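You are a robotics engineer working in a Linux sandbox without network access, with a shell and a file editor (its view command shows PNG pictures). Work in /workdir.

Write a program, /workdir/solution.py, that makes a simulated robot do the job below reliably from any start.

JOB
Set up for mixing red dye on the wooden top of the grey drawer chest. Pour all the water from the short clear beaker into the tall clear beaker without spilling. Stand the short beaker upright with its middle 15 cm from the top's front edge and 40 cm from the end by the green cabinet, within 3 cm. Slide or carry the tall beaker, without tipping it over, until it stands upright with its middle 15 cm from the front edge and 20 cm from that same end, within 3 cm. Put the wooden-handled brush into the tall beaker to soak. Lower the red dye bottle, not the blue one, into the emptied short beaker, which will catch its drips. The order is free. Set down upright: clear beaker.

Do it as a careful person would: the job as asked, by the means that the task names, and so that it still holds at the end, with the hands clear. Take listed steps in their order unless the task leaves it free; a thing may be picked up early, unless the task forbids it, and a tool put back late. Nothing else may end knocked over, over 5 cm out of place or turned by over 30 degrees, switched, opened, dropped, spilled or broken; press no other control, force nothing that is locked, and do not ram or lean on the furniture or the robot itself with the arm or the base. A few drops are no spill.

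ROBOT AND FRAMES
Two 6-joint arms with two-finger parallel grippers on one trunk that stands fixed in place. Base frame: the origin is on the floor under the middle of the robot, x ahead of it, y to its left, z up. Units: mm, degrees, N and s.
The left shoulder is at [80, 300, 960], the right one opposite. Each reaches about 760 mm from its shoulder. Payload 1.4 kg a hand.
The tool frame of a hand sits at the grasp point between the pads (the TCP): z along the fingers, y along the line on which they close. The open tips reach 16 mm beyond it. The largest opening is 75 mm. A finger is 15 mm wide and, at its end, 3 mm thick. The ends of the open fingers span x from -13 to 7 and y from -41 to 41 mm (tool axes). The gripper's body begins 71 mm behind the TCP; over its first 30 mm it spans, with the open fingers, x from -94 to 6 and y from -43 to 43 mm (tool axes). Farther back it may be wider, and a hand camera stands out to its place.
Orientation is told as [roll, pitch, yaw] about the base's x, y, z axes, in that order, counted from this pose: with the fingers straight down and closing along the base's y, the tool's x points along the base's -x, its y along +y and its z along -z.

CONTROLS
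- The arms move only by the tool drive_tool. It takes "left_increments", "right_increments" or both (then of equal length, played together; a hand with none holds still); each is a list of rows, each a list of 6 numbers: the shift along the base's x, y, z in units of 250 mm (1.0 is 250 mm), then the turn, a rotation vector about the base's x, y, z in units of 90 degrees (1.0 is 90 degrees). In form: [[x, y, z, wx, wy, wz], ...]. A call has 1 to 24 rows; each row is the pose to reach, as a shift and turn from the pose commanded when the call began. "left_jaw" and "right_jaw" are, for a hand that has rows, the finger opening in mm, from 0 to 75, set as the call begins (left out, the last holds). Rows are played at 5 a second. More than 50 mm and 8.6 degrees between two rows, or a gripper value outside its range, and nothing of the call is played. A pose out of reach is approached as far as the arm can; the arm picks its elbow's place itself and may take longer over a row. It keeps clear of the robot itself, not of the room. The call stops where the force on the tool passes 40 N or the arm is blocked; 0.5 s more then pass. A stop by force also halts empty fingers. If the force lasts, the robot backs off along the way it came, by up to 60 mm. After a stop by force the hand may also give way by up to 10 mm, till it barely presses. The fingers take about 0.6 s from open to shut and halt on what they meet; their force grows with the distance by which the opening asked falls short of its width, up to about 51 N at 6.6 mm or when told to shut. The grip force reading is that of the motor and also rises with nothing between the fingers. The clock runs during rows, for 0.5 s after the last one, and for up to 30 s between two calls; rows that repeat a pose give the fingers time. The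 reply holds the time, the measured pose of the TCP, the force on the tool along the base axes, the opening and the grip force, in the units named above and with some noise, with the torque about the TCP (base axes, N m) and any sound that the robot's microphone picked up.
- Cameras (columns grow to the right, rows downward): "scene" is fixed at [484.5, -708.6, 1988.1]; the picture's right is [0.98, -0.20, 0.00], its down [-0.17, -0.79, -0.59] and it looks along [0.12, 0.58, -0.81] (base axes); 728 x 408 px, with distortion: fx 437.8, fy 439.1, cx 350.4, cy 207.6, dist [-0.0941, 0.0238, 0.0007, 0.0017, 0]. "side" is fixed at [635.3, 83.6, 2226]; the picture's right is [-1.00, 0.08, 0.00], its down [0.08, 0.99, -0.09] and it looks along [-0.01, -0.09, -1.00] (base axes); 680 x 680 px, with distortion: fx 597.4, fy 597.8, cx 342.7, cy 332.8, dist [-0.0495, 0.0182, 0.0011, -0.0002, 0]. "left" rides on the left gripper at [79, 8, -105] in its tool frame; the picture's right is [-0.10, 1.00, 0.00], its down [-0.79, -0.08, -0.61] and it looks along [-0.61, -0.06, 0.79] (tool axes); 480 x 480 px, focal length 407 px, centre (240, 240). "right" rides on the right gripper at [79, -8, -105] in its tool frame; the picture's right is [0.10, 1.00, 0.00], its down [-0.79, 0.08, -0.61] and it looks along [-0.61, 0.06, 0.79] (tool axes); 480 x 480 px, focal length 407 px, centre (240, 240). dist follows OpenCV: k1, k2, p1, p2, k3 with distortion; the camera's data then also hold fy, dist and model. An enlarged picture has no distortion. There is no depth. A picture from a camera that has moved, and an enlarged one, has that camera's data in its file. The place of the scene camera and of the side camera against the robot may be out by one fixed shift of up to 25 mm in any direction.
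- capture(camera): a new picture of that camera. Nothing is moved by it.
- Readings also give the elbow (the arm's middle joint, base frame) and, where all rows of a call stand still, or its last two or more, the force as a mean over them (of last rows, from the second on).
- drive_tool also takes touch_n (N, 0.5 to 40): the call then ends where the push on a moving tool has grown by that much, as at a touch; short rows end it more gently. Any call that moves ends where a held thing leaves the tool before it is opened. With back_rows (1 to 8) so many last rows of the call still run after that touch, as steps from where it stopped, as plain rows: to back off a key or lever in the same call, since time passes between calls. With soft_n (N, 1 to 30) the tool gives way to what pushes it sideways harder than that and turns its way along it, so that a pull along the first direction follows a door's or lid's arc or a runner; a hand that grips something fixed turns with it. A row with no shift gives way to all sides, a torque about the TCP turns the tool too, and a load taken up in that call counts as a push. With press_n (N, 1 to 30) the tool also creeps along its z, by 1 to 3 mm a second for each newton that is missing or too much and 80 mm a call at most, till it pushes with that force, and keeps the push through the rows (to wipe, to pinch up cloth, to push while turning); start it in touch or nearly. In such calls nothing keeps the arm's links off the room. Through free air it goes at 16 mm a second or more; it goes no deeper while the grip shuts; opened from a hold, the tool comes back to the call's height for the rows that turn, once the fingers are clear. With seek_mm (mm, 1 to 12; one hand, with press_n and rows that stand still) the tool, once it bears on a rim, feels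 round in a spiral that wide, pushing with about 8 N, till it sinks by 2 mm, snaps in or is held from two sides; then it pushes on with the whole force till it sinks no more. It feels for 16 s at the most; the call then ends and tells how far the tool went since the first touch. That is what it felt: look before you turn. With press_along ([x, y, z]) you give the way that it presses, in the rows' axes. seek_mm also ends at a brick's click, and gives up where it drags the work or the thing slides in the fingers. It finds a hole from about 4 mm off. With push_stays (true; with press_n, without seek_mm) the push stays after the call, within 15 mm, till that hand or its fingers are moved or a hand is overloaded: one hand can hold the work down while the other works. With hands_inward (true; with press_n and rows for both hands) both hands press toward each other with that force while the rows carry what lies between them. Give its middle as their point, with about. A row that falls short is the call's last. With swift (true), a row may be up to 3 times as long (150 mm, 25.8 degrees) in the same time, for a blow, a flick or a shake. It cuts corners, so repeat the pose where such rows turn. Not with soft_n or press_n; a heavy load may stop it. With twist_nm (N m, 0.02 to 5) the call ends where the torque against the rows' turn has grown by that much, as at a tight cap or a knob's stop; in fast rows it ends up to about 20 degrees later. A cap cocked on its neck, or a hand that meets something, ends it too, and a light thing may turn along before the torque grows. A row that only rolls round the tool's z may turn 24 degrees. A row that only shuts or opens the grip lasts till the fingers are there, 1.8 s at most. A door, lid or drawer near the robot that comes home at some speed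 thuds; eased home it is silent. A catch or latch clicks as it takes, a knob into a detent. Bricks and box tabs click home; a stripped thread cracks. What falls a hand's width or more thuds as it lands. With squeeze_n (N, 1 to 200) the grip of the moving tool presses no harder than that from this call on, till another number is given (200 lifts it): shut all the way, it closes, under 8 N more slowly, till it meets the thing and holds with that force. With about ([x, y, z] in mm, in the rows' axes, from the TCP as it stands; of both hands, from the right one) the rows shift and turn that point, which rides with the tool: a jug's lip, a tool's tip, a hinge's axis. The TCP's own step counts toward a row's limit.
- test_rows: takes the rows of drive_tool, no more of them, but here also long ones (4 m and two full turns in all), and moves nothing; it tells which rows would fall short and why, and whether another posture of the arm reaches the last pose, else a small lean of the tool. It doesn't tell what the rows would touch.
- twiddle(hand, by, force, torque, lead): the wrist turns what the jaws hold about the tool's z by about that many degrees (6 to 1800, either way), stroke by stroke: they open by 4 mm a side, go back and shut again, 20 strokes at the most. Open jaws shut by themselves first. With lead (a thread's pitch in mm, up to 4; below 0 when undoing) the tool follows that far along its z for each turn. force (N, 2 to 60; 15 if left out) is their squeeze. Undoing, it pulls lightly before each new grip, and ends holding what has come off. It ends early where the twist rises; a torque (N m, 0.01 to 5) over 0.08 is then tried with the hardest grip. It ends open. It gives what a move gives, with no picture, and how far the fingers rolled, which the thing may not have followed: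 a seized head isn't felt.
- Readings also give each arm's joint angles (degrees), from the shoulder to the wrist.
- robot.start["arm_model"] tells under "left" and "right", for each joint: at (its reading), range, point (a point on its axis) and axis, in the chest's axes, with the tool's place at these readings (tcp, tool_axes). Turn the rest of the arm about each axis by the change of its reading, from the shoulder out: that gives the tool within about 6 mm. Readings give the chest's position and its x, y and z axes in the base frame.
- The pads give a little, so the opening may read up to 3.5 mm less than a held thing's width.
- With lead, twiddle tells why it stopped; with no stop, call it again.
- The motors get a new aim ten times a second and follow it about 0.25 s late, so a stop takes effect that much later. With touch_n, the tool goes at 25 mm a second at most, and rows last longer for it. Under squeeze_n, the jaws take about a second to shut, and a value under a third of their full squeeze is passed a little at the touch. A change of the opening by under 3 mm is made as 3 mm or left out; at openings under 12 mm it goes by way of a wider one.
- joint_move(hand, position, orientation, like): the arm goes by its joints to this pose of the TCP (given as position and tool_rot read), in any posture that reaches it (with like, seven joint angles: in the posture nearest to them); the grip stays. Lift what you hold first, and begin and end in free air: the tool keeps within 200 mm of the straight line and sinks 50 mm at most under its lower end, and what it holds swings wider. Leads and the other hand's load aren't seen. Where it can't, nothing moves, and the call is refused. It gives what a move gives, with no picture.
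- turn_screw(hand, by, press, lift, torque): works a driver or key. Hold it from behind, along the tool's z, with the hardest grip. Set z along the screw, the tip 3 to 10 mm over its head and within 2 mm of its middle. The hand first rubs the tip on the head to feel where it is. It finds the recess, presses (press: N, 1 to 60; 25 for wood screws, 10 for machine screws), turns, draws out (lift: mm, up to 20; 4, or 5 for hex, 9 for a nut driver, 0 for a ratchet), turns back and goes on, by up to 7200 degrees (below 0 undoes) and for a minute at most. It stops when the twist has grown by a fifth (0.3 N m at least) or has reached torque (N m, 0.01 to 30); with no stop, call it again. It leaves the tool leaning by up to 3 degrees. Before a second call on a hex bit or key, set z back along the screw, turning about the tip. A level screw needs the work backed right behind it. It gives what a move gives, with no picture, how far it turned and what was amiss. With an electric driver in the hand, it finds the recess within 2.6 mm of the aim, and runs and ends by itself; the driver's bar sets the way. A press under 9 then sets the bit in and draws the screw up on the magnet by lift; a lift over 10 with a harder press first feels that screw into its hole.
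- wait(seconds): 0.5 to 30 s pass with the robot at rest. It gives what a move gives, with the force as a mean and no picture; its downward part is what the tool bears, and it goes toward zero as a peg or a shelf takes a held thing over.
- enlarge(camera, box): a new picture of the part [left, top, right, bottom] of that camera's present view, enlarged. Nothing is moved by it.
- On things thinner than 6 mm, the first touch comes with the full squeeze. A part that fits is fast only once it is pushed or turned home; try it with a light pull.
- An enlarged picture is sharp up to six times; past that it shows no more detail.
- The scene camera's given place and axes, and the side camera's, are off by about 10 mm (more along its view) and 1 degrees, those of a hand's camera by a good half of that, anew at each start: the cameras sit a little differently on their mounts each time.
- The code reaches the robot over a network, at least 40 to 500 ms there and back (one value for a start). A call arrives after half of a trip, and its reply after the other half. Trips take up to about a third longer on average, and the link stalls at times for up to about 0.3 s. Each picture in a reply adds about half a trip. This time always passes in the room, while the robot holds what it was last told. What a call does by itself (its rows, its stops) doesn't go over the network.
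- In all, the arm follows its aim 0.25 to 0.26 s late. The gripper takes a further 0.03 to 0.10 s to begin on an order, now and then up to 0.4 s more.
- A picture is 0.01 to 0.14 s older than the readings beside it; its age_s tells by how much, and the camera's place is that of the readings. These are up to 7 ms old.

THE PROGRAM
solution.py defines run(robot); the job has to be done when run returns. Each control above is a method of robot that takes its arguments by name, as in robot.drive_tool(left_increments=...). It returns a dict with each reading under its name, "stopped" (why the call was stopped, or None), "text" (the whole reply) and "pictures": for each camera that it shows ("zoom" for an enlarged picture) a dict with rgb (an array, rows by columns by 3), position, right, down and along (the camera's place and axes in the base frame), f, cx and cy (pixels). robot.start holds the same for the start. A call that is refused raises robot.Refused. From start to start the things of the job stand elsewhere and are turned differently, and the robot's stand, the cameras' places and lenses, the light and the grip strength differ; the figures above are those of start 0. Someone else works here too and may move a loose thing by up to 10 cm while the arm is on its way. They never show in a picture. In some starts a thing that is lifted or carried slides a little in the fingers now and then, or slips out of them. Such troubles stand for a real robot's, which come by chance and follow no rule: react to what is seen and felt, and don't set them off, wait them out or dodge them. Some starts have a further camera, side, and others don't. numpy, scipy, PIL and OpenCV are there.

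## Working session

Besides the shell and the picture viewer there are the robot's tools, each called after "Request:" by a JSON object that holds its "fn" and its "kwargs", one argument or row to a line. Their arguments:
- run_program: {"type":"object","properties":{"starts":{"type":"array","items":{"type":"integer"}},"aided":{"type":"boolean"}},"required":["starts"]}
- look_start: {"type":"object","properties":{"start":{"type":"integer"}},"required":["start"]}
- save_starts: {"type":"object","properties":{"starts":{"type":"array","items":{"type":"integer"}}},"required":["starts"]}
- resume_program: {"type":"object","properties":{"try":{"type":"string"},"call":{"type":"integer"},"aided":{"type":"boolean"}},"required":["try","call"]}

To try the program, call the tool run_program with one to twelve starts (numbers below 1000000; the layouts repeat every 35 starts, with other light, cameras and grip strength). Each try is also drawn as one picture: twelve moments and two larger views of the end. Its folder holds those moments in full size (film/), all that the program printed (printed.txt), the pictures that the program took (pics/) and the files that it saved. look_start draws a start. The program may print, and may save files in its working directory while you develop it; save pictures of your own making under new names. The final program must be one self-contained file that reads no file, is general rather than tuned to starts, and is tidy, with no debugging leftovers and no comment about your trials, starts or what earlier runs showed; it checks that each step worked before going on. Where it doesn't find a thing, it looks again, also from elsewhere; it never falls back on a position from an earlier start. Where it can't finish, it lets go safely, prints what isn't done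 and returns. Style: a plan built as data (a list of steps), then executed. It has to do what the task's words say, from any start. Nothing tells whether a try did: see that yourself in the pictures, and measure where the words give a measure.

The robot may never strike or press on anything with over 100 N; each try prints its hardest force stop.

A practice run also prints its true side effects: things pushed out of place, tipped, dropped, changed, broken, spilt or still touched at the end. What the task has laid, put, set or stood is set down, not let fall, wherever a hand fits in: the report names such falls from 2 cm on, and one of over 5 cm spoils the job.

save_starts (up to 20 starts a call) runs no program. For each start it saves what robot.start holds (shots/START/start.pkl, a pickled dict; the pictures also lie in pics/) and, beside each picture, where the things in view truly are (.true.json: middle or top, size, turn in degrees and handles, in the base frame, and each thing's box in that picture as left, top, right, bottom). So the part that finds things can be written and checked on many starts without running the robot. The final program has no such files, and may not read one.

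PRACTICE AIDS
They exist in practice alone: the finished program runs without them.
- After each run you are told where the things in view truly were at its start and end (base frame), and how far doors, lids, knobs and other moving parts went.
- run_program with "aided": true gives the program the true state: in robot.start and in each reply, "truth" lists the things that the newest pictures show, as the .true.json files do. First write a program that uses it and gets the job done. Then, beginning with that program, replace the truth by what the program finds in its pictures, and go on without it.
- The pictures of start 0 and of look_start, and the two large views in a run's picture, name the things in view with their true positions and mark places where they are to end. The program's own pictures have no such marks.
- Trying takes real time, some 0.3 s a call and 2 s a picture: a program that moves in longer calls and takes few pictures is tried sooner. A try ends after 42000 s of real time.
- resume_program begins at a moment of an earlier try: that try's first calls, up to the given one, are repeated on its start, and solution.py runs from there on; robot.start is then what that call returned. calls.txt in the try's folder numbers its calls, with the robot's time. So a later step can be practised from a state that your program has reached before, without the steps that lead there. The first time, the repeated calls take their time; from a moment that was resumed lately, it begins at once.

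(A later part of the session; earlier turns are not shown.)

View /workdir/v/ma.png

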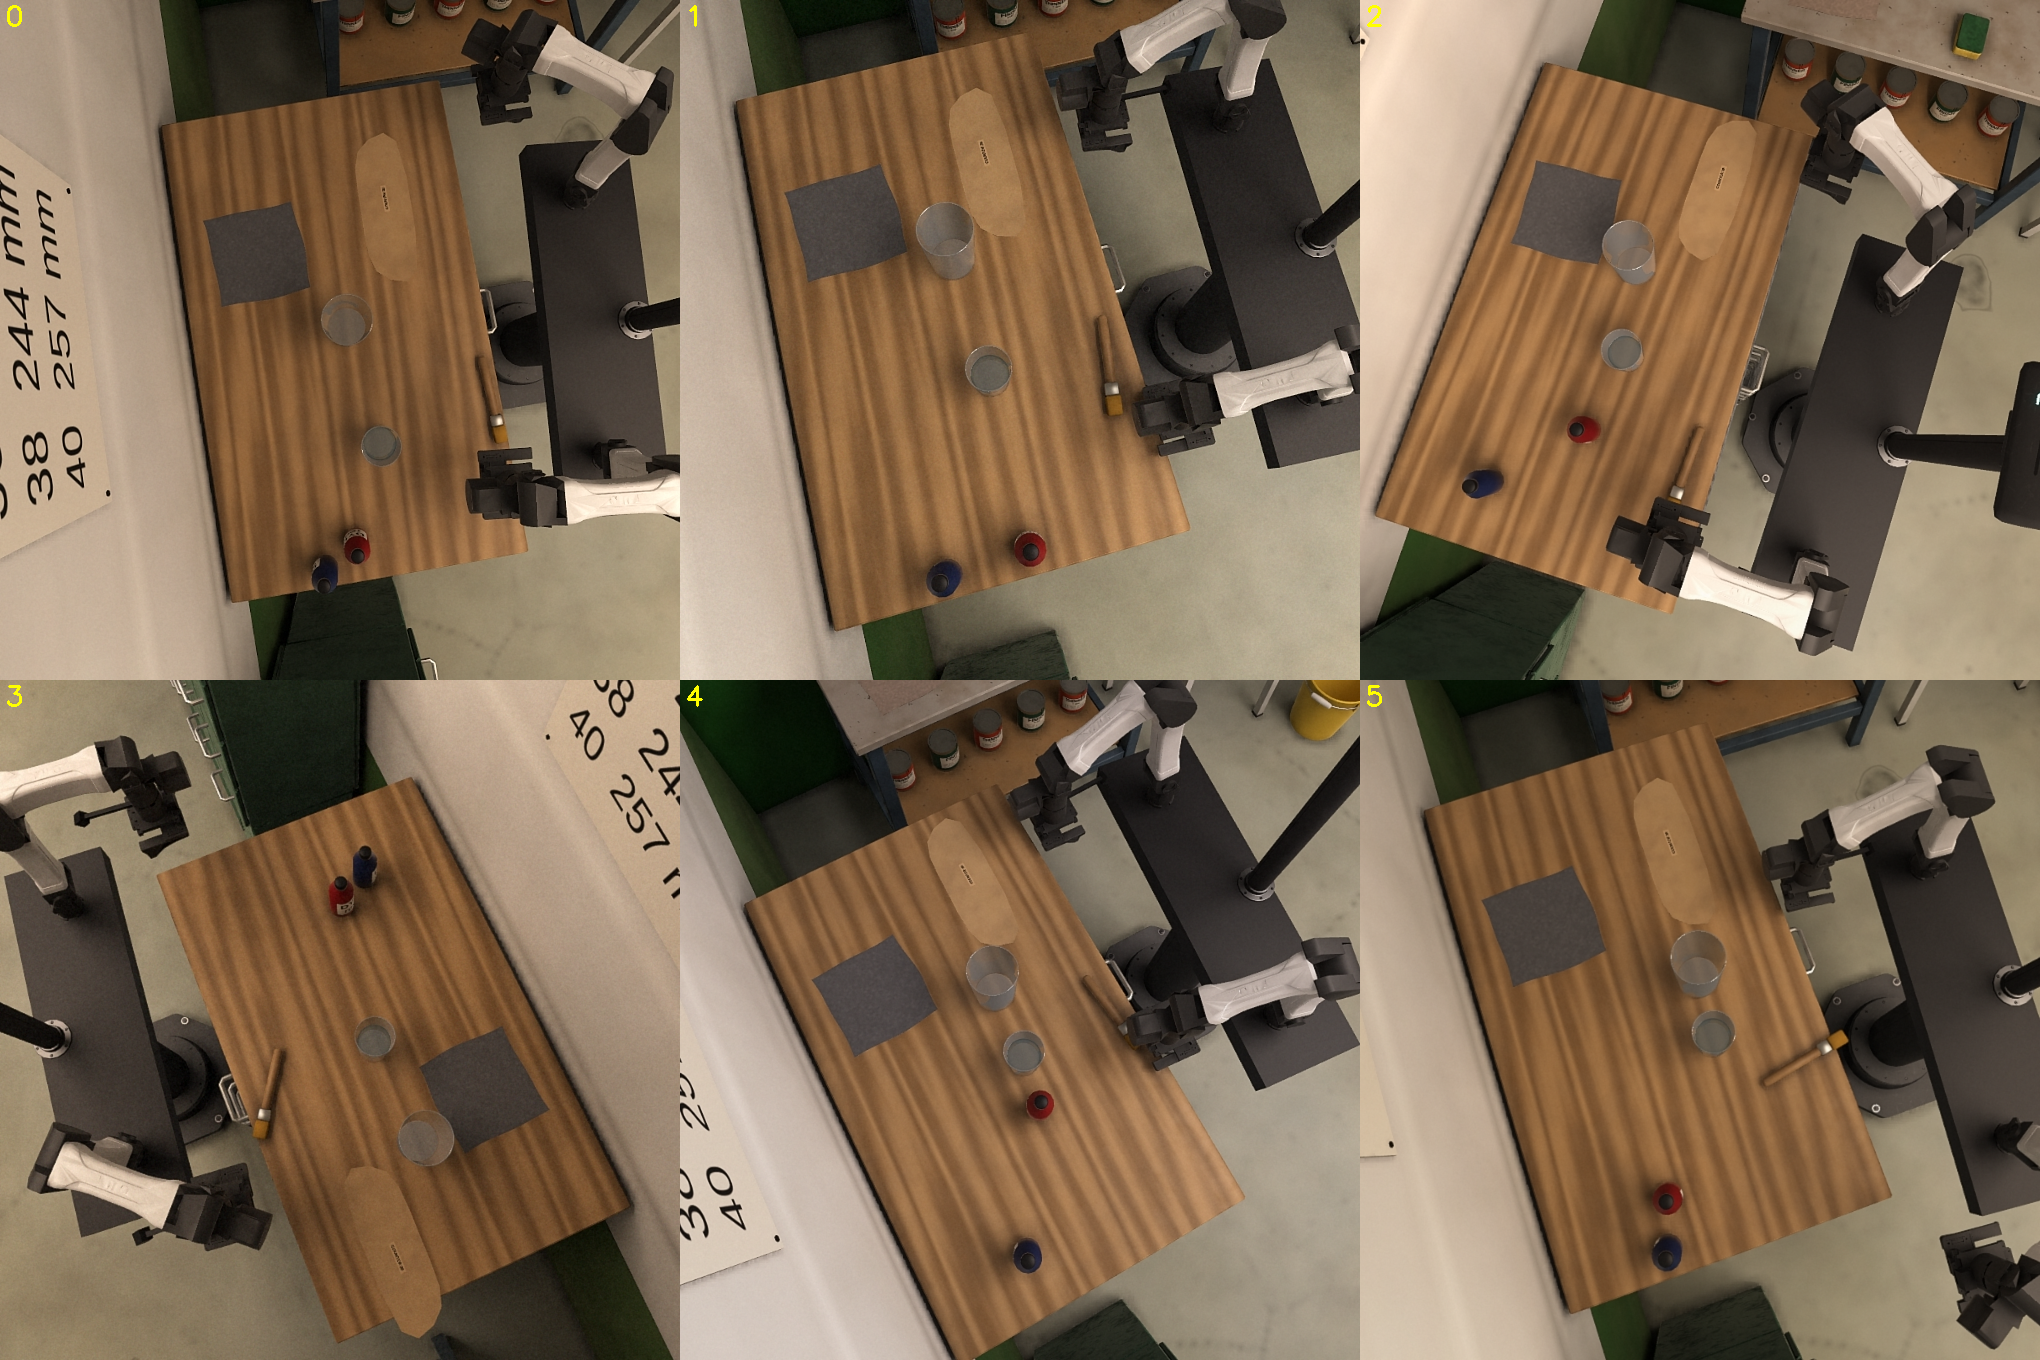

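View /workdir/v/mc.png

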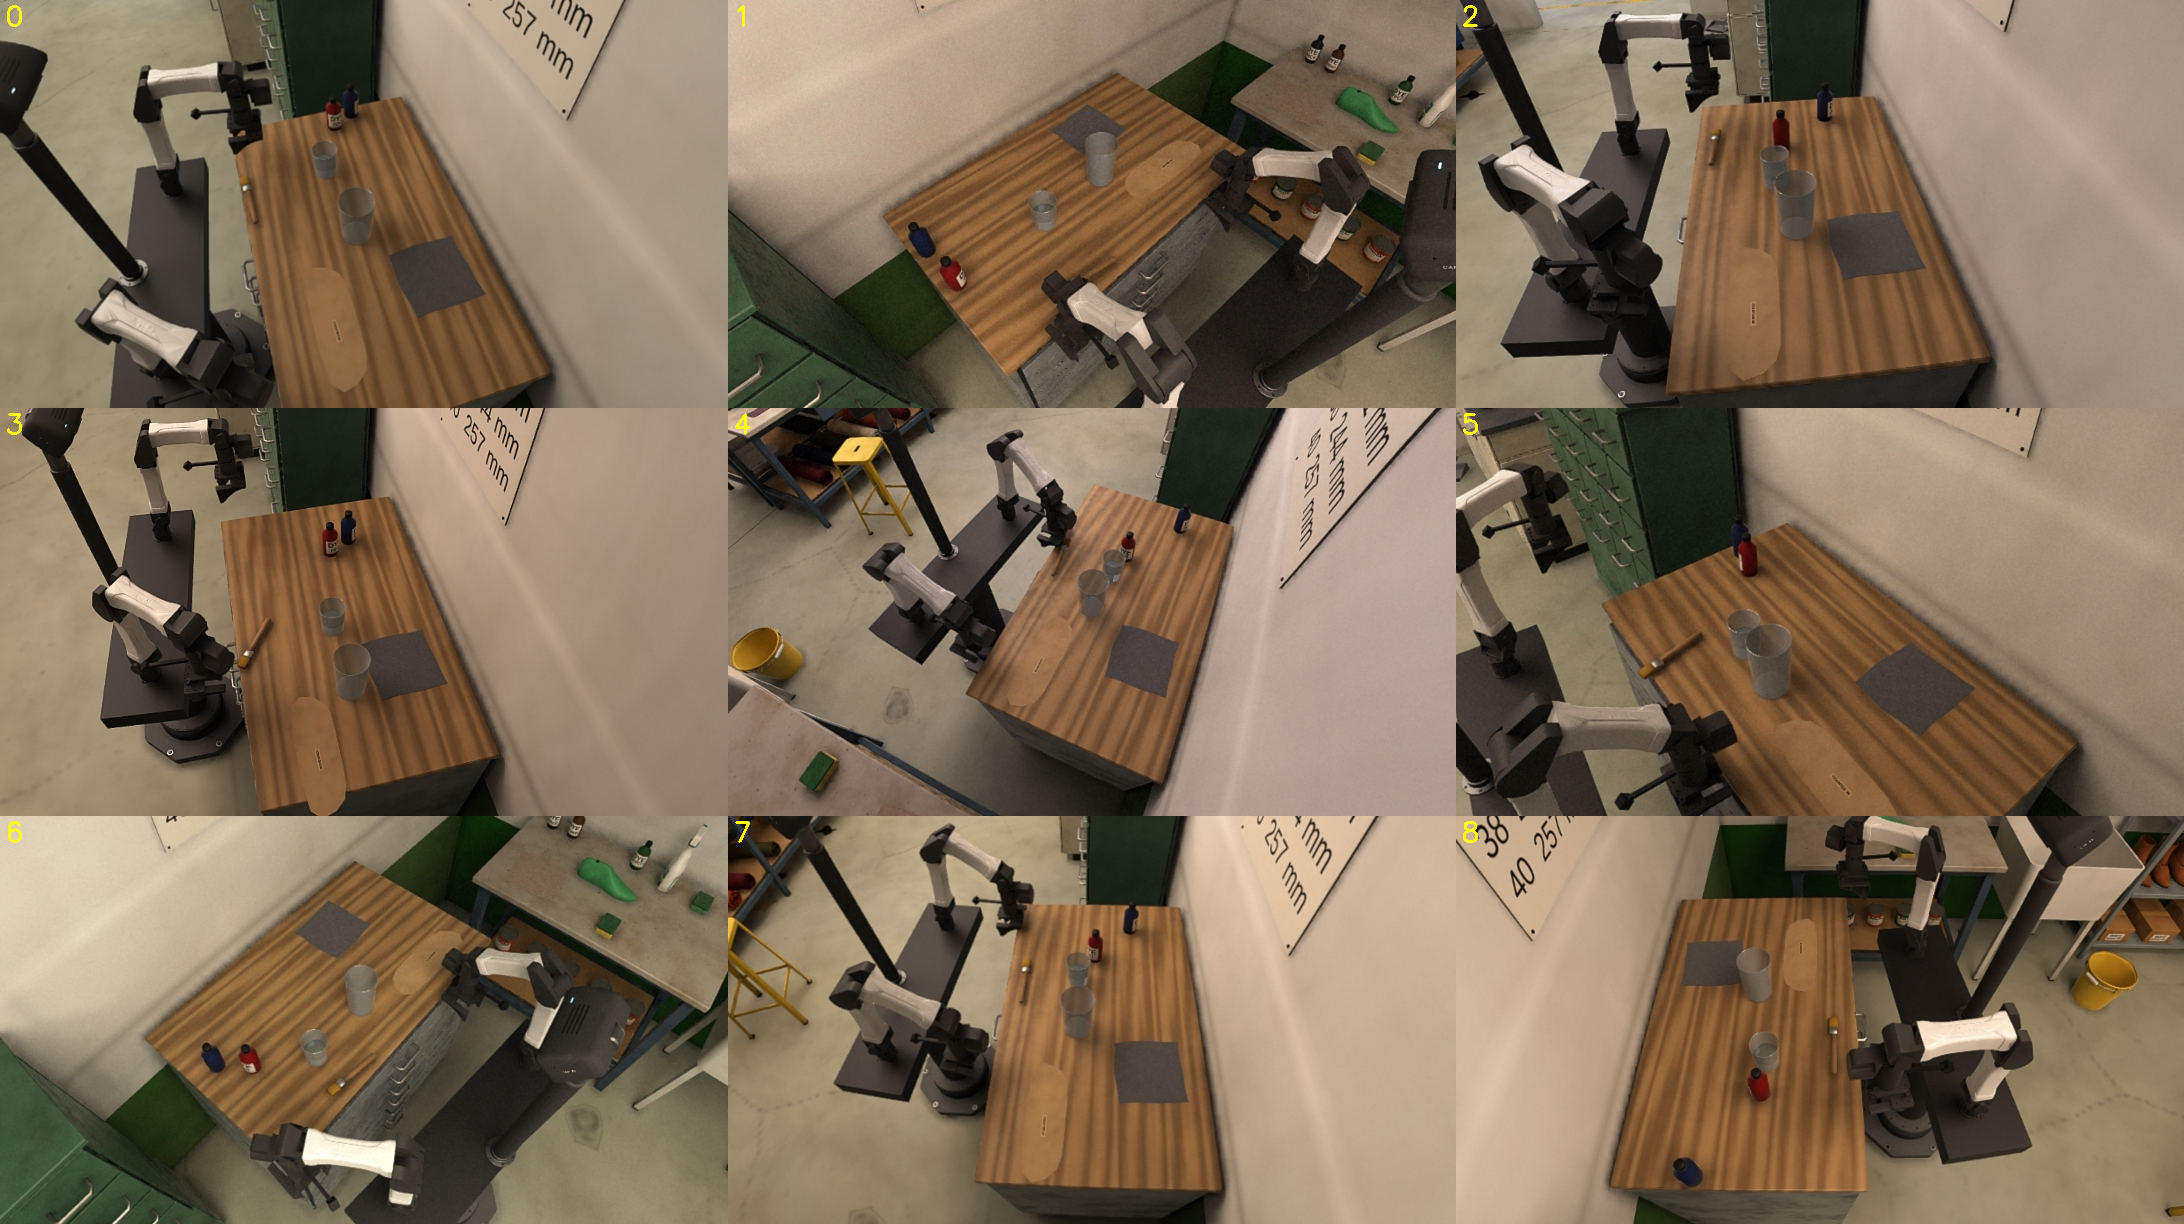

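```bash
cd /workdir; mkdir -p dev; cat > dev/lay.py <<'E'
import pickle, json, numpy as np, glob
def truth(s):
    T={}
    for f in glob.glob(f'/workdir/shots/{s}/pics/*.true.json'):
        for t in json.load(open(f))['things']:
            T[(t['name'],tuple(t.get('centre',t.get('top'))))]=t
    return list(T.values())
if __name__=='__main__':
  for s in range(35):
    T=truth(s)
    top=[t for t in T if t['name']=='pattern chest top'][0]
    a=np.radians(top['yaw']); u=np.array([np.cos(a),np.sin(a)]); v=np.array([-u[1],u[0]])
    c=np.array(top['top'][:2])-500*u-290*v
    f=lambda p:'(%d,%d)'%(np.dot(np.array(p[:2])-c,u),np.dot(np.array(p[:2])-c,v))
    g=lambda n:[t for t in T if t['name']==n]
    b=lambda p:'[%d,%d]'%(p[0],p[1])
    print(s,'yaw',top['yaw'],'gT',b(c+200*u+150*v),'gS',b(c+400*u+150*v),'S',f(g('rinse beaker')[0]['centre']),b(g('rinse beaker')[0]['centre']),'T',f(g('measuring beaker')[0]['centre']),b(g('measuring beaker')[0]['centre']),'Br',f(g('cement brush')[0]['centre']),int(g('cement brush')[0]['yaw']),'D',*[f(t['centre'])+b(t['centre']) for t in g('dye bottle')])
E
python3 dev/lay.py
cat > solution.py <<'E'
import numpy as np, time
def run(robot):
    print([a for a in dir(robot) if not a.startswith('_')])
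    print(list(robot.start))
    print(robot.start.get('truth'))
    r=robot.enlarge(camera='scene',box=[290,70,410,250]); print(r['text'],{k:{a:(b if a!='rgb' else b.shape) for a,b in p.items()} for k,p in r['pictures'].items()})
    r=robot.enlarge(camera='side',box=[310,280,430,400]); print(r['text'],{k:{a:(b if a!='rgb' else b.shape) for a,b in p.items()} for k,p in r['pictures'].items()})
    r=robot.enlarge(camera='side',box=[320,390,440,510])
    r=robot.enlarge(camera='scene',box=[0,0,728,408]); print({k:{a:(b if a!='rgb' else b.shape) for a,b in p.items()} for k,p in r['pictures'].items()})
    t=time.time()
    r=robot.drive_tool(left_increments=[[0,0,0.1*k,0,0,0] for k in range(1,5)]); print(time.time()-t,r['text'],list(r), list(r['pictures']))
    r=robot.test_rows(left_increments=[[0.8,0,0,0,-1,0],[2.5,0,0,0,-1,0]]); print(r)
    r=robot.drive_tool(left_increments=[[0.02*k,-0.016*k,-0.008*k,0,-0.04*k,0] for k in range(1,21)]); print(r['text'])
    r=robot.capture(camera='left'); print(r['text'],list(r))
    r=robot.enlarge(camera='left',box=[0,0,480,480]); print({k:{a:(b if a!='rgb' else b.shape) for a,b in p.items()} for k,p in r['pictures'].items()})
    r=robot.wait(seconds=1); print(r['text'])
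E
```

```text
0 yaw -85.0 gT [473,263] gS [490,64] S (253,245) [573,219] T (507,271) [621,-32] Br (301,-7) 98 D (58,326)[637,420] (13,399)[706,471]
1 yaw -86.0 gT [565,283] gS [579,83] S (324,243) [667,166] T (567,254) [695,-76] Br (290,27) 85 D (20,254)[657,470]
2 yaw -88.0 gT [490,245] gS [497,46] S (437,214) [563,11] T (626,256) [612,-177] Br (247,26) 89 D (267,242)[585,182] (109,398)[736,345]
3 yaw -85.0 gT [481,64] gS [498,-134] S (526,265) [625,-251] T (742,268) [647,-465] Br (533,28) -119 D (213,328)[660,67]
4 yaw -85.0 gT [531,395] gS [548,196] S (426,226) [627,177] T (582,211) [626,20] Br (427,16) 103 D (323,246)[638,281]
5 yaw -84.0 gT [541,131] gS [562,-67] S (365,195) [604,-28] T (493,179) [601,-157] Br (267,40) -163 D (113,371)[753,241]
6 yaw -85.0 gT [540,266] gS [557,67] S (280,137) [535,185] T (510,151) [569,-43] Br (306,14) 88 D (129,261)[645,347]
7 yaw -84.0 gT [568,197] gS [589,-1] S (363,213) [649,42] T (554,221) [677,-147] Br (375,28) 96 D (259,269)[693,151]
8 yaw -97.0 gT [552,243] gS [528,45] S (319,232) [620,115] T (570,273) [630,-139] Br (372,42) -99 D (222,244)[644,210]
9 yaw -44.0 gT [358,543] gS [502,404] S (385,234) [551,476] T (647,255) [754,309] Br (522,79) -95 D (249,379)[554,674] (163,399)[506,748]
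10 yaw -95.0 gT [537,235] gS [520,35] S (353,227) [601,75] T (545,211) [569,-115] Br (329,5) 96 D (234,394)[778,179]
11 yaw -86.0 gT [494,248] gS [508,48] S (413,176) [536,37] T (558,215) [585,-105] Br (296,29) -81 D (304,401)[753,162]
12 yaw -91.0 gT [580,258] gS [576,58] S (257,250) [680,199] T (485,243) [669,-29] Br (182,-7) 77 D (38,232)[666,418]
13 yaw -86.0 gT [512,280] gS [526,80] S (270,281) [649,219] T (410,245) [622,77] Br (277,9) -94 D (167,231)[591,319]
14 yaw -90.0 gT [523,398] gS [523,198] S (408,207) [581,190] T (532,224) [598,66] Br (438,0) -101 D (288,316)[689,310]
15 yaw -92.0 gT [496,409] gS [489,209] S (411,192) [532,197] T (573,145) [479,37] Br (402,30) -89 D (315,400)[743,286]
16 yaw -85.0 gT [501,225] gS [518,26] S (360,202) [568,70] T (544,162) [544,-116] Br (265,8) 106 D (282,116)[475,141]
17 yaw -83.0 gT [492,448] gS [516,250] S (450,267) [640,214] T (662,250) [649,2] Br (439,10) -103 D (307,294)[649,360]
18 yaw -88.0 gT [514,200] gS [521,1] S (430,227) [600,-27] T (710,268) [651,-305] Br (487,54) 173 D (119,318)[680,287]
19 yaw -132.0 gT [593,-341] gS [459,-490] S (407,222) [509,-544] T (600,239) [392,-699] Br (277,34) -132 D (266,346)[695,-522]
20 yaw -51.0 gT [549,308] gS [675,152] S (288,152) [607,241] T (509,100) [706,36] Br (195,4) -71 D (134,283)[612,443] (60,361)[626,549]
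21 yaw -93.0 gT [529,-314] gS [519,-513] S (324,218) [592,-442] T (504,220) [584,-622] Br (140,32) -101 D (4,319)[709,-128]
22 yaw -85.0 gT [519,59] gS [536,-139] S (374,247) [632,-106] T (491,208) [603,-226] Br (410,25) -96 D (129,281)[644,141]
23 yaw -86.0 gT [539,262] gS [553,62] S (457,177) [585,8] T (609,154) [572,-146] Br (409,23) 88 D (179,248)[636,290]
24 yaw -89.0 gT [477,193] gS [481,-6] S (407,231) [563,-13] T (577,263) [598,-182] Br (278,13) 92 D (236,337)[666,160] (27,396)[721,370]
25 yaw -86.0 gT [481,88] gS [495,-111] S (357,261) [604,-61] T (518,268) [622,-221] Br (220,34) -85 D (102,343)[668,199] (30,400)[719,275]
26 yaw -95.0 gT [559,342] gS [542,142] S (409,271) [662,123] T (621,246) [619,-86] Br (520,32) -155 D (285,272)[674,246]
27 yaw -91.0 gT [546,147] gS [542,-52] S (474,182) [574,-128] T (652,187) [576,-306] Br (425,-4) -102 D (224,269)[665,121]
28 yaw -86.0 gT [484,246] gS [498,46] S (428,218) [569,23] T (608,208) [571,-157] Br (477,54) 167 D (291,301)[642,166] (153,402)[733,310]
29 yaw -88.0 gT [541,112] gS [548,-86] S (445,228) [629,-130] T (599,270) [676,-282] Br (330,29) -99 D (331,220)[617,-16]
30 yaw -87.0 gT [518,242] gS [528,42] S (394,193) [572,50] T (556,190) [578,-112] Br (352,5) -104 D (165,238)[605,281]
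31 yaw -84.0 gT [501,263] gS [522,64] S (208,258) [610,267] T (431,297) [672,49] Br (304,2) 79 D (42,251)[586,431]
32 yaw -89.0 gT [570,366] gS [574,166] S (338,213) [637,229] T (544,197) [624,23] Br (476,31) 87 D (151,308)[728,418]
33 yaw -93.0 gT [557,261] gS [547,62] S (332,202) [603,127] T (620,168) [554,-159] Br (268,12) 66 D (182,262)[671,274]
34 yaw -83.0 gT [521,255] gS [545,57] S (315,224) [610,150] T (515,212) [622,-50] Br (269,30) 97 D (73,287)[643,398]
```

Request:
{"fn": "run_program", "kwargs": {
  "starts": [0],
  "aided": true
}}

```text
start 0: the program ran to its end; ended at 9 s after 10 calls; force stops 0; side effects: none; picture: runs/003_start0/film.png
truly, at the start (base frame, mm): rinse beaker middle [573.0, 219.0, 970.0], turned -4.0 degrees; measuring beaker middle [621.0, -32.0, 995.0], turned -148.0 degrees; pattern chest top top [639.0, -23.0, 920.0], turned -85.0 degrees; cement brush middle [325.0, 149.0, 928.0], turned 98.0 degrees; dye bottle middle [637.0, 420.0, 985.0], turned 20.0 degrees; counter pattern middle [513.0, -289.0, 921.0], turned -85.0 degrees; dye bottle middle [706.0, 471.0, 985.0], turned 95.0 degrees
truly, at the end (base frame, mm): rinse beaker middle [573.0, 219.0, 970.0], turned -4.0 degrees; measuring beaker middle [621.0, -32.0, 995.0], turned -148.0 degrees; pattern chest top top [639.0, -23.0, 920.0], turned -85.0 degrees; cement brush middle [325.0, 149.0, 928.0], turned 98.0 degrees; dye bottle middle [637.0, 420.0, 985.0], turned 20.0 degrees; pattern chest size thirty-five drawer middle [531.0, -32.0, 799.0], slid to 0.0 (shut 0.0, open 437.0); counter pattern middle [513.0, -289.0, 921.0], turned -85.0 degrees; dye bottle middle [706.0, 471.0, 985.0], turned 95.0 degrees; pattern chest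 size thirty-six drawer middle [531.0, -32.0, 692.0], slid to 0.0 (shut 0.0, open 437.0)
truly, parts that move: pattern chest size thirty-five drawer slides from 0 (shut) to 437 (open) mm: 0 at the start, 0 to 0 on the way, 0 at the end; pattern chest size thirty-six drawer slides from 0 (shut) to 437 (open) mm: 0 at the start, 0 to 0 on the way, 0 at the end
st top', 'top': [639.0, -23.0, 920.0], 'size': [1000.0, 580.0], 'yaw': -85.0}, {'name': 'cement brush', 'centre': [325.0, 149.0, 928.0], 'size': [188.0, 28.0, 16.0], 'yaw': 98.0, 'tilt': 0, 'foot_top_z': [920.0, 936.0]}, {'name': 'dye bottle', 'centre': [637.0, 420.0, 985.0], 'size': [52.0, 51.0, 130.0], 'yaw': 20.0, 'tilt': 0, 'foot_top_z': [920.0, 1050.0]}, {'name': 'counter pattern', 'centre': [513.0, -289.0, 921.0], 'size': [341.0, 115.0, 1.0], 'yaw': -85.0, 'tilt': 0, 'foot_top_z': [920.0, 921.0]}, {'name': 'dye bottle', 'centre': [706.0, 471.0, 985.0], 'size': [52.0, 51.0, 130.0], 'yaw': 95.0, 'tilt': 0, 'foot_top_z': [920.0, 1050.0]}], 'pictures': {}}
clock: 6.9
left_position: [406.0, 218.9, 997.9]
left_tool_rot: [-1.2, -72.4, 0.6]
left_force: [-0.1, 1.2, 2.2]
left_wrist_torque: [-0.01, 0.13, -0.02]
left_gripper_width: 75.0
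left_grasp_force: 0.0
left_joint angles: [21.4, -25.0, 0.0, 148.5, -14.8, 109.7, 6.9]
left_elbow: [-25.0, 332.9, 1199.1]
right_position: [236.6, -462.8, 1034.5]
right_tool_rot: [-0.4, 0.0, -0.3]
right_force: [0.8, 0.0, -0.3]
right_wrist_torque: [0.03, -0.03, -0.02]
right_gripper_width: 75.0
right_grasp_force: 0.0
right_joint angles: [-36.2, 1.3, 0.0, 90.8, 87.6, 90.4, -35.9]
right_elbow: [81.2, -314.8, 1224.1]
left joints allow a turn about the tool's z of: [120.0, -110.0]
chest position: [-0.1, -0.1, 960.0]
chest axes: [[1.0, 0.0, 0.0], [0.0, 1.0, 0.0], [0.0, 0.0, 1.0]]
taken ['stopped', 'text', 'taken', 'truth', 'pictures']
{'zoom': {'position': array([282.7, 226.8, 953.5]), 'right': array([0.0407, 0.9954, 0.0871]), 'down': array([-0.344 , -0.0678,  0.9365]), 'along': array([ 0.9381, -0.0681,  0.3397]), 'f': 407.0, 'cx': 240.0, 'cy': 240.0, 'age_s': 0.044, 'rgb': (480, 480, 3)}}
clock: 9.1
left_position: [406.0, 218.9, 997.9]
left_tool_rot: [-1.3, -72.3, 0.6]
left_force: [0.0, 1.6, 2.4]
left_mean force: [-0.15, 0.92, 2.34]
left_wrist_torque: [-0.01, 0.04, -0.06]
left_gripper_width: 75.0
left_grasp_force: 0.1
left_joint angles: [21.4, -25.0, 0.0, 148.5, -14.7, 109.7, 7.0]
left_elbow: [-25.0, 332.9, 1199.1]
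right_position: [236.6, -462.8, 1034.5]
right_tool_rot: [-0.4, 0.0, -0.3]
right_force: [-0.3, 0.4, 0.2]
right_mean force: [0.25, -0.03, -0.02]
right_wrist_torque: [0.01, 0.03, 0.02]
right_gripper_width: 75.0
right_grasp_force: 0.1
right_joint angles: [-36.2, 1.3, 0.0, 90.8, 87.6, 90.4, -35.9]
right_elbow: [81.2, -314.8, 1224.1]
chest position: [-0.1, -0.1, 960.0]
chest axes: [[1.0, 0.0, 0.0], [0.0, 1.0, 0.0], [0.0, 0.0, 1.0]]
```

```bash
cd /workdir; ls -R runs/003_start0 | head -60; cat runs/003_start0/calls.txt; cut -c1-700 runs/003_start0/printed.txt | grep -v '^right_\|^chest\|^left_[fwg]' | head -50
```

```text
runs/003_start0:
calls.txt
film
film.png
pics
printed.txt
solution.py

runs/003_start0/film:
00_0s.png
01_0s.png
02_0s.png
03_7s.png
04_7s.png
05_7s.png
06_7s.png
07_7s.png
08_7s.png
09_9s.png
10_9s.png
11_9s.png

runs/003_start0/pics:
000_left.json
000_left.png
000_right.json
000_right.png
000_scene.json
000_scene.png
000_side.json
000_side.png
001_zoom.json
001_zoom.png
002_zoom.json
002_zoom.png
003_zoom.json
003_zoom.png
004_zoom.json
004_zoom.png
009_left.json
009_left.png
010_zoom.json
010_zoom.png
1 0.3 s enlarge
2 0.5 s enlarge
3 0.8 s enlarge
4 1.1 s enlarge
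5 2.0 s drive_tool
6 2.2 s test_rows
7 6.9 s drive_tool
8 7.0 s capture
9 7.3 s enlarge
10 9.1 s wait
['Refused', 'start']
['stopped', 'text', 'clock', 'left_position', 'left_tool_rot', 'left_force', 'left_wrist_torque', 'left_gripper_width', 'left_grasp_force', 'left_joint angles', 'left_elbow', 'right_position', 'right_tool_rot', 'right_force', 'right_wrist_torque', 'right_gripper_width', 'right_grasp_force', 'right_joint angles', 'right_elbow', 'chest position', 'chest axes', 'truth', 'pictures', 'arm_model']
[{'name': 'rinse beaker', 'centre': [573.0, 219.0, 970.0], 'size': [80.0, 78.0, 100.0], 'yaw': -4.0, 'tilt': 0, 'foot_top_z': [920.0, 1020.0]}, {'name': 'measuring beaker', 'centre': [621.0, -32.0, 995.0], 'size': [100.0, 98.0, 150.0], 'yaw': -148.0, 'tilt': 0, 'foot_top_z': [920.0, 1070.0]}, {'name': 'pattern chest top', 'top': [639.0, -23.0, 920.0], 'size': [1000.0, 580.0], 'yaw': -85.0}, {'name': 'cement brush', 'centre': [325.0, 149.0, 928.0], 'size': [188.0, 28.0, 16.0], 'yaw': 98.0, 'tilt': 0, 'foot_top_z': [920.0, 936.0]}, {'name': 'dye bottle', 'centre': [637.0, 420.0, 985.0], 'size': [52.0, 51.0, 130.0], 'yaw': 20.0, 'tilt': 0, 'foot_top_z': [920.0, 1050.0]}, {'name': 'counter patte
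2.25 times; it has an f, cx and cy of its own {'zoom': {'position': array([ 484.5, -708.6, 1988.1]), 'right': array([ 0.9788, -0.2048,  0.    ]), 'down': array([-0.1655, -0.7913, -0.5886]), 'along': array([ 0.1205,  0.5761, -0.8084]), 'f': 986.7, 'cx': 365.1, 'cy': 313.0, 'age_s': 0.081, 'rgb': (409, 728, 3)}}
5.66 times; it has an f, cx and cy of its own {'zoom': {'position': array([ 635.3,   83.6, 2226. ]), 'right': array([-0.9965,  0.0835,  0.    ]), 'down': array([ 0.0832,  0.9927, -0.0875]), 'along': array([-0.0073, -0.0872, -0.9962]), 'f': 3380.1, 'cx': 185.2, 'cy': 299.1, 'age_s': 0.087, 'rgb': (680, 680, 3)}}
{'zoom': {'position': array([ 484.5, -708.6, 1988.1]), 'right': array([ 0.9788, -0.2048,  0.    ]), 'down': array([-0.1655, -0.7913, -0.5886]), 'along': array([ 0.1205,  0.5761, -0.8084]), 'f': 405.5, 'cx': 351.4, 'cy': 208.5, 'age_s': 0.081, 'rgb': (409, 728, 3)}}
1.6155245304107666 clock: 2.0
left_position: [305.8, 299.1, 1033.2]
left_tool_rot: [-0.3, -0.2, -0.3]
left_joint angles: [0.1, 4.8, 0.0, 87.4, 87.6, 89.7, -0.2]
left_elbow: [102.0, 300.1, 1223.1]
left hand out of reach, approached as far as the arm can: row 1 (row 1: joint 4 at its end (1 is at the shoulder); short by 24.0 mm and 0.0 degrees)
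left joints allow a turn about the tool's z of: [120.0, -120.0]
{'stopped': None, 'text': 'left hand would fall short: row 2 (row 2: the arm is stretched; short by 107.0 mm and 0.0 degrees; no clear posture reaches the last pose from here)', 'left hand would fall short': 'row 2 (row 2: the arm is stretched; short by 107.0 mm and 0.0 degrees; no clear posture reaches the last pose from here)', 'truth': [{'name': 'rinse beaker', 'centre': [573.0, 219.0, 970.0], 'size': [80.0, 78.0, 100.0], 'yaw': -4.0, 'tilt': 0, 'foot_top_z': [920.0, 1020.0]}, {'name': 'measuring beaker', 'centre': [621.0, -32.0, 995.0], 'size': [100.0, 98.0, 150.0], 'yaw': -148.0, 'tilt': 0, 'foot_top_z': [920.0, 1070.0]}, {'name': 'pattern chest top', 'top': [639.0, -23.0, 920.0], 'size
clock: 6.9
left_position: [406.0, 218.9, 997.9]
left_tool_rot: [-1.2, -72.4, 0.6]
left_joint angles: [21.4, -25.0, 0.0, 148.5, -14.8, 109.7, 6.9]
left_elbow: [-25.0, 332.9, 1199.1]
left joints allow a turn about the tool's z of: [120.0, -110.0]
taken ['stopped', 'text', 'taken', 'truth', 'pictures']
{'zoom': {'position': array([282.7, 226.8, 953.5]), 'right': array([0.0407, 0.9954, 0.0871]), 'down': array([-0.344 , -0.0678,  0.9365]), 'along': array([ 0.9381, -0.0681,  0.3397]), 'f': 407.0, 'cx': 240.0, 'cy': 240.0, 'age_s': 0.044, 'rgb': (480, 480, 3)}}
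clock: 9.1
left_position: [406.0, 218.9, 997.9]
left_tool_rot: [-1.3, -72.3, 0.6]
left_mean force: [-0.15, 0.92, 2.34]
left_joint angles: [21.4, -25.0, 0.0, 148.5, -14.7, 109.7, 7.0]
left_elbow: [-25.0, 332.9, 1199.1]
```

```bash
cd /workdir; cat > dev/mont.py <<'E'
import cv2,sys,numpy as np
def mont(ims,cols):
    h=max(i.shape[0] for i in ims); w=max(i.shape[1] for i in ims)
    rows=(len(ims)+cols-1)//cols
    M=np.zeros((rows*h,cols*w,3),np.uint8)
    for k,i in enumerate(ims):
        M[k//cols*h:k//cols*h+i.shape[0],k%cols*w:k%cols*w+i.shape[1]]=i
    return M
if __name__=='__main__':
    out=sys.argv[1]; cols=int(sys.argv[2]); sc=float(sys.argv[3])
    ims=[]
    for f in sys.argv[4:]:
        i=cv2.imread(f); i=cv2.resize(i,None,fx=sc,fy=sc,interpolation=cv2.INTER_AREA)
        cv2.putText(i,f.split('/')[-1][:-4],(3,14),0,0.5,(0,255,255),1); ims.append(i)
    cv2.imwrite(out,mont(ims,cols))
E
cd runs/003_start0/pics; python3 /workdir/dev/mont.py /workdir/v/a.png 2 1 001_zoom.png 009_left.png 002_zoom.png 003_zoom.png
```

```text
(no output)
```

View /workdir/v/a.png

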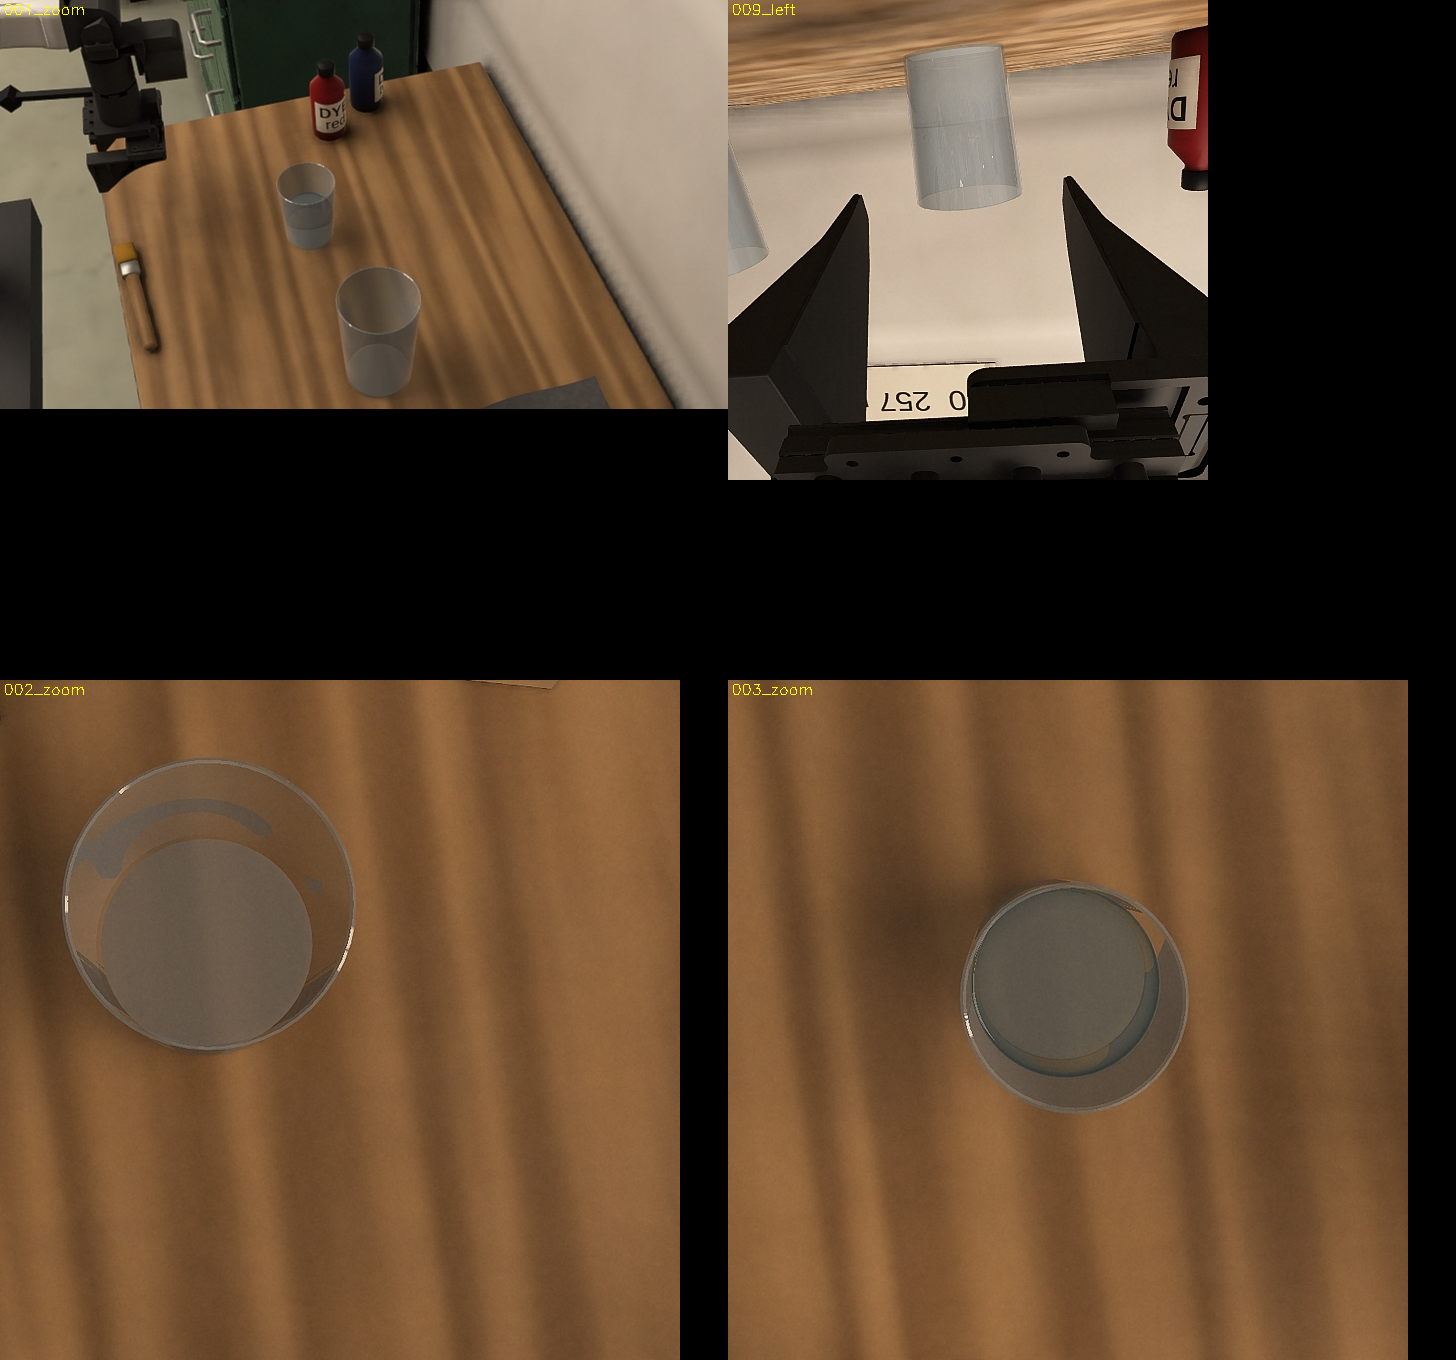

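View /workdir/runs/003_start0/film.png

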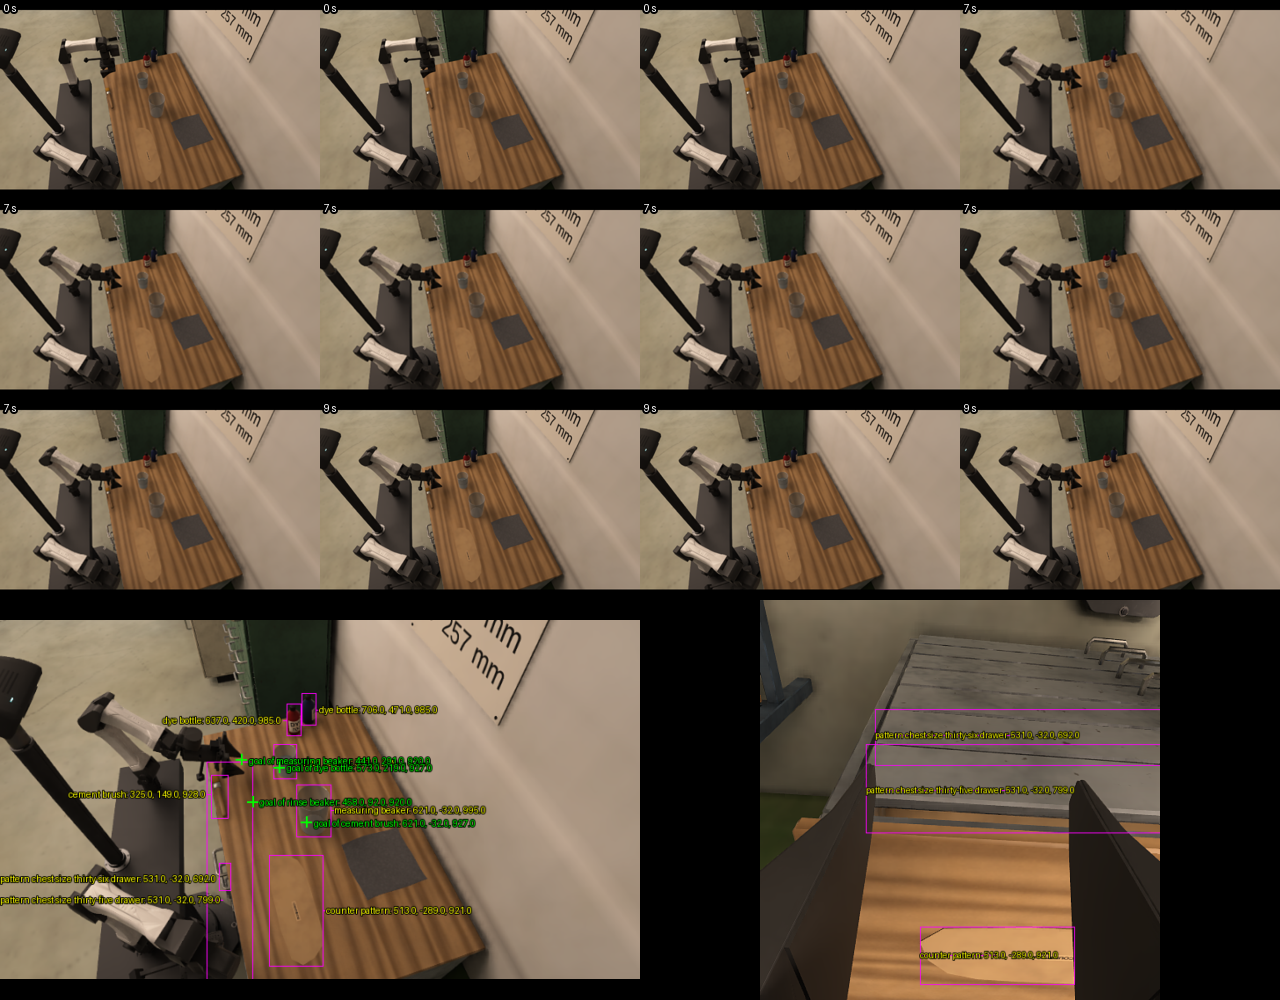

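```bash
cd /workdir; cat > dev/kin0.py <<'E'
import numpy as np
from scipy.spatial.transform import Rotation as Rot
UP=np.array([0,0,1.])
DOWN=np.diag([-1.,1,-1])
BASE={'left':np.array([60.,300,960]),'right':np.array([60.,-300,960])}
def rot(v): return Rot.from_rotvec(np.radians(v)).as_matrix()
def tool_R(rpy): return Rot.from_euler('xyz',rpy,degrees=True).as_matrix()@DOWN
def orient(yaw,phi,roll=0): return rot([0,0,yaw])@rot([roll,0,0])@rot([0,-phi,0])@DOWN
def ik(arm,p,R):
    p=np.atleast_2d(p); R=R.reshape(-1,3,3)
    W=p-R@np.array([44.,0,166.3])-BASE[arm]
    q1=np.arctan2(W[:,1],W[:,0]); e=np.stack([np.cos(q1),np.sin(q1),0*q1],1); n=np.cross(UP,e)
    z=R[:,:,2]; zs=(z*n).sum(1); q5=np.arcsin(np.clip(zs,-1,1))
    h=np.arctan2((z*e).sum(1),z[:,2])%(2*np.pi)
    d=e*np.sin(h)[:,None]+UP*np.cos(h)[:,None]
    a5=np.cross(n,d); x=R[:,:,0]
    q6=np.arctan2((np.cross(a5,x)*z).sum(1),(a5*x).sum(1))
    r=np.hypot(W[:,0],W[:,1])-20-74*np.sin(h); v=W[:,2]-74*np.cos(h)
    D=np.hypot(r,v); c=(D**2-264**2-252.2**2)/(2*264*252.2)
    b=np.arccos(np.clip(c,-1,1))
    q2=np.arctan2(r,v)-np.arctan2(252.2*np.sin(b),264+252.2*np.cos(b))
    q=np.degrees(np.stack([q1,q2,b,h-q2-b,q5,q6],1)); q[:,2]+=13.75; q[:,3]-=13.75
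    return q,D
if __name__=='__main__':
    print(ik('left',[406.0,218.9,997.9],tool_R([-1.2,-72.4,0.6])),'[21.4, -25.0, 0.0, 148.5, -14.8, 109.7, 6.9]')
    print(ik('right',[236.6,-462.7,1034.5],tool_R([-0.4,0,-0.3])),'[-36.2, 1.3, 0.0, 90.8, 87.6, 90.4, -35.9]')
    rs=range(200,760,40)
    print('     ',*['%7d'%r for r in rs])
    for z in (930,960,1005,1055,1100,1150,1200,1250):
        row=[]
        for r in rs:
            ph=np.arange(-30,100)
            q,D=ik('left',np.tile([60+r,300,z],(len(ph),1)),np.array([orient(0,f) for f in ph]))
            ok=(D<511)&(q[:,1]>-85)&(q[:,2]<172)&(abs(q[:,3])<85)
            row.append('%3d..%2d'%(ph[ok].min(),ph[ok].max()) if ok.any() else '   -   ')
        print('%5d'%z,*row)
E
python3 dev/kin0.py
```

```text
(array([[-21.51049768, -24.9964381 , 148.5338484 , -14.79179651,
         19.83388297,  -6.94907663]]), array([198.73917789])) [21.4, -25.0, 0.0, 148.5, -14.8, 109.7, 6.9]
(array([[-36.25249769,   1.35483603,  90.75868545,  87.65163029,
         -0.32380071, -35.9531613 ]]), array([404.02476831])) [-36.2, 1.3, 0.0, 90.8, 87.6, 90.4, -35.9]
          200     240     280     320     360     400     440     480     520     560     600     640     680     720
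  930 -28..67 -23..68 -19..71 -14..77  -9..88  -3..89   3..91  10..93  19..96  28..99  37..99  45..99  55..99  66..99
  960 -19..70 -16..76 -12..78  -8..83  -4..93   1..93   7..95  13..97  22..99  31..99  39..99  48..99  57..99  68..99
 1005  -4..76  -4..88  -2..88   1..92   4..99   8..99  13..99  20..99  28..99  36..99  44..99  53..99  62..99  73..99
 1055  11..83   9..98   9..99  11..99  13..99  17..99  21..99  27..99  35..99  43..99  50..99  58..99  67..99  78..99
 1100  23..92  20..99  20..99  20..99  22..99  25..99  29..99  35..99  42..99  49..99  56..99  64..99  73..99  84..99
 1150  34..99  32..99  30..99  30..99  32..99  34..99  38..99  44..99  51..99  57..99  64..99  72..99  81..99  92..99
 1200  45..99  42..99  41..99  40..99  41..99  44..99  49..99  54..99  60..99  66..99  72..99  80..99  89..99    -   
 1250  54..99  52..99  50..99  50..99  51..99  55..99  59..99  64..99  69..99  75..99  81..99  89..99  99..99    -   
```

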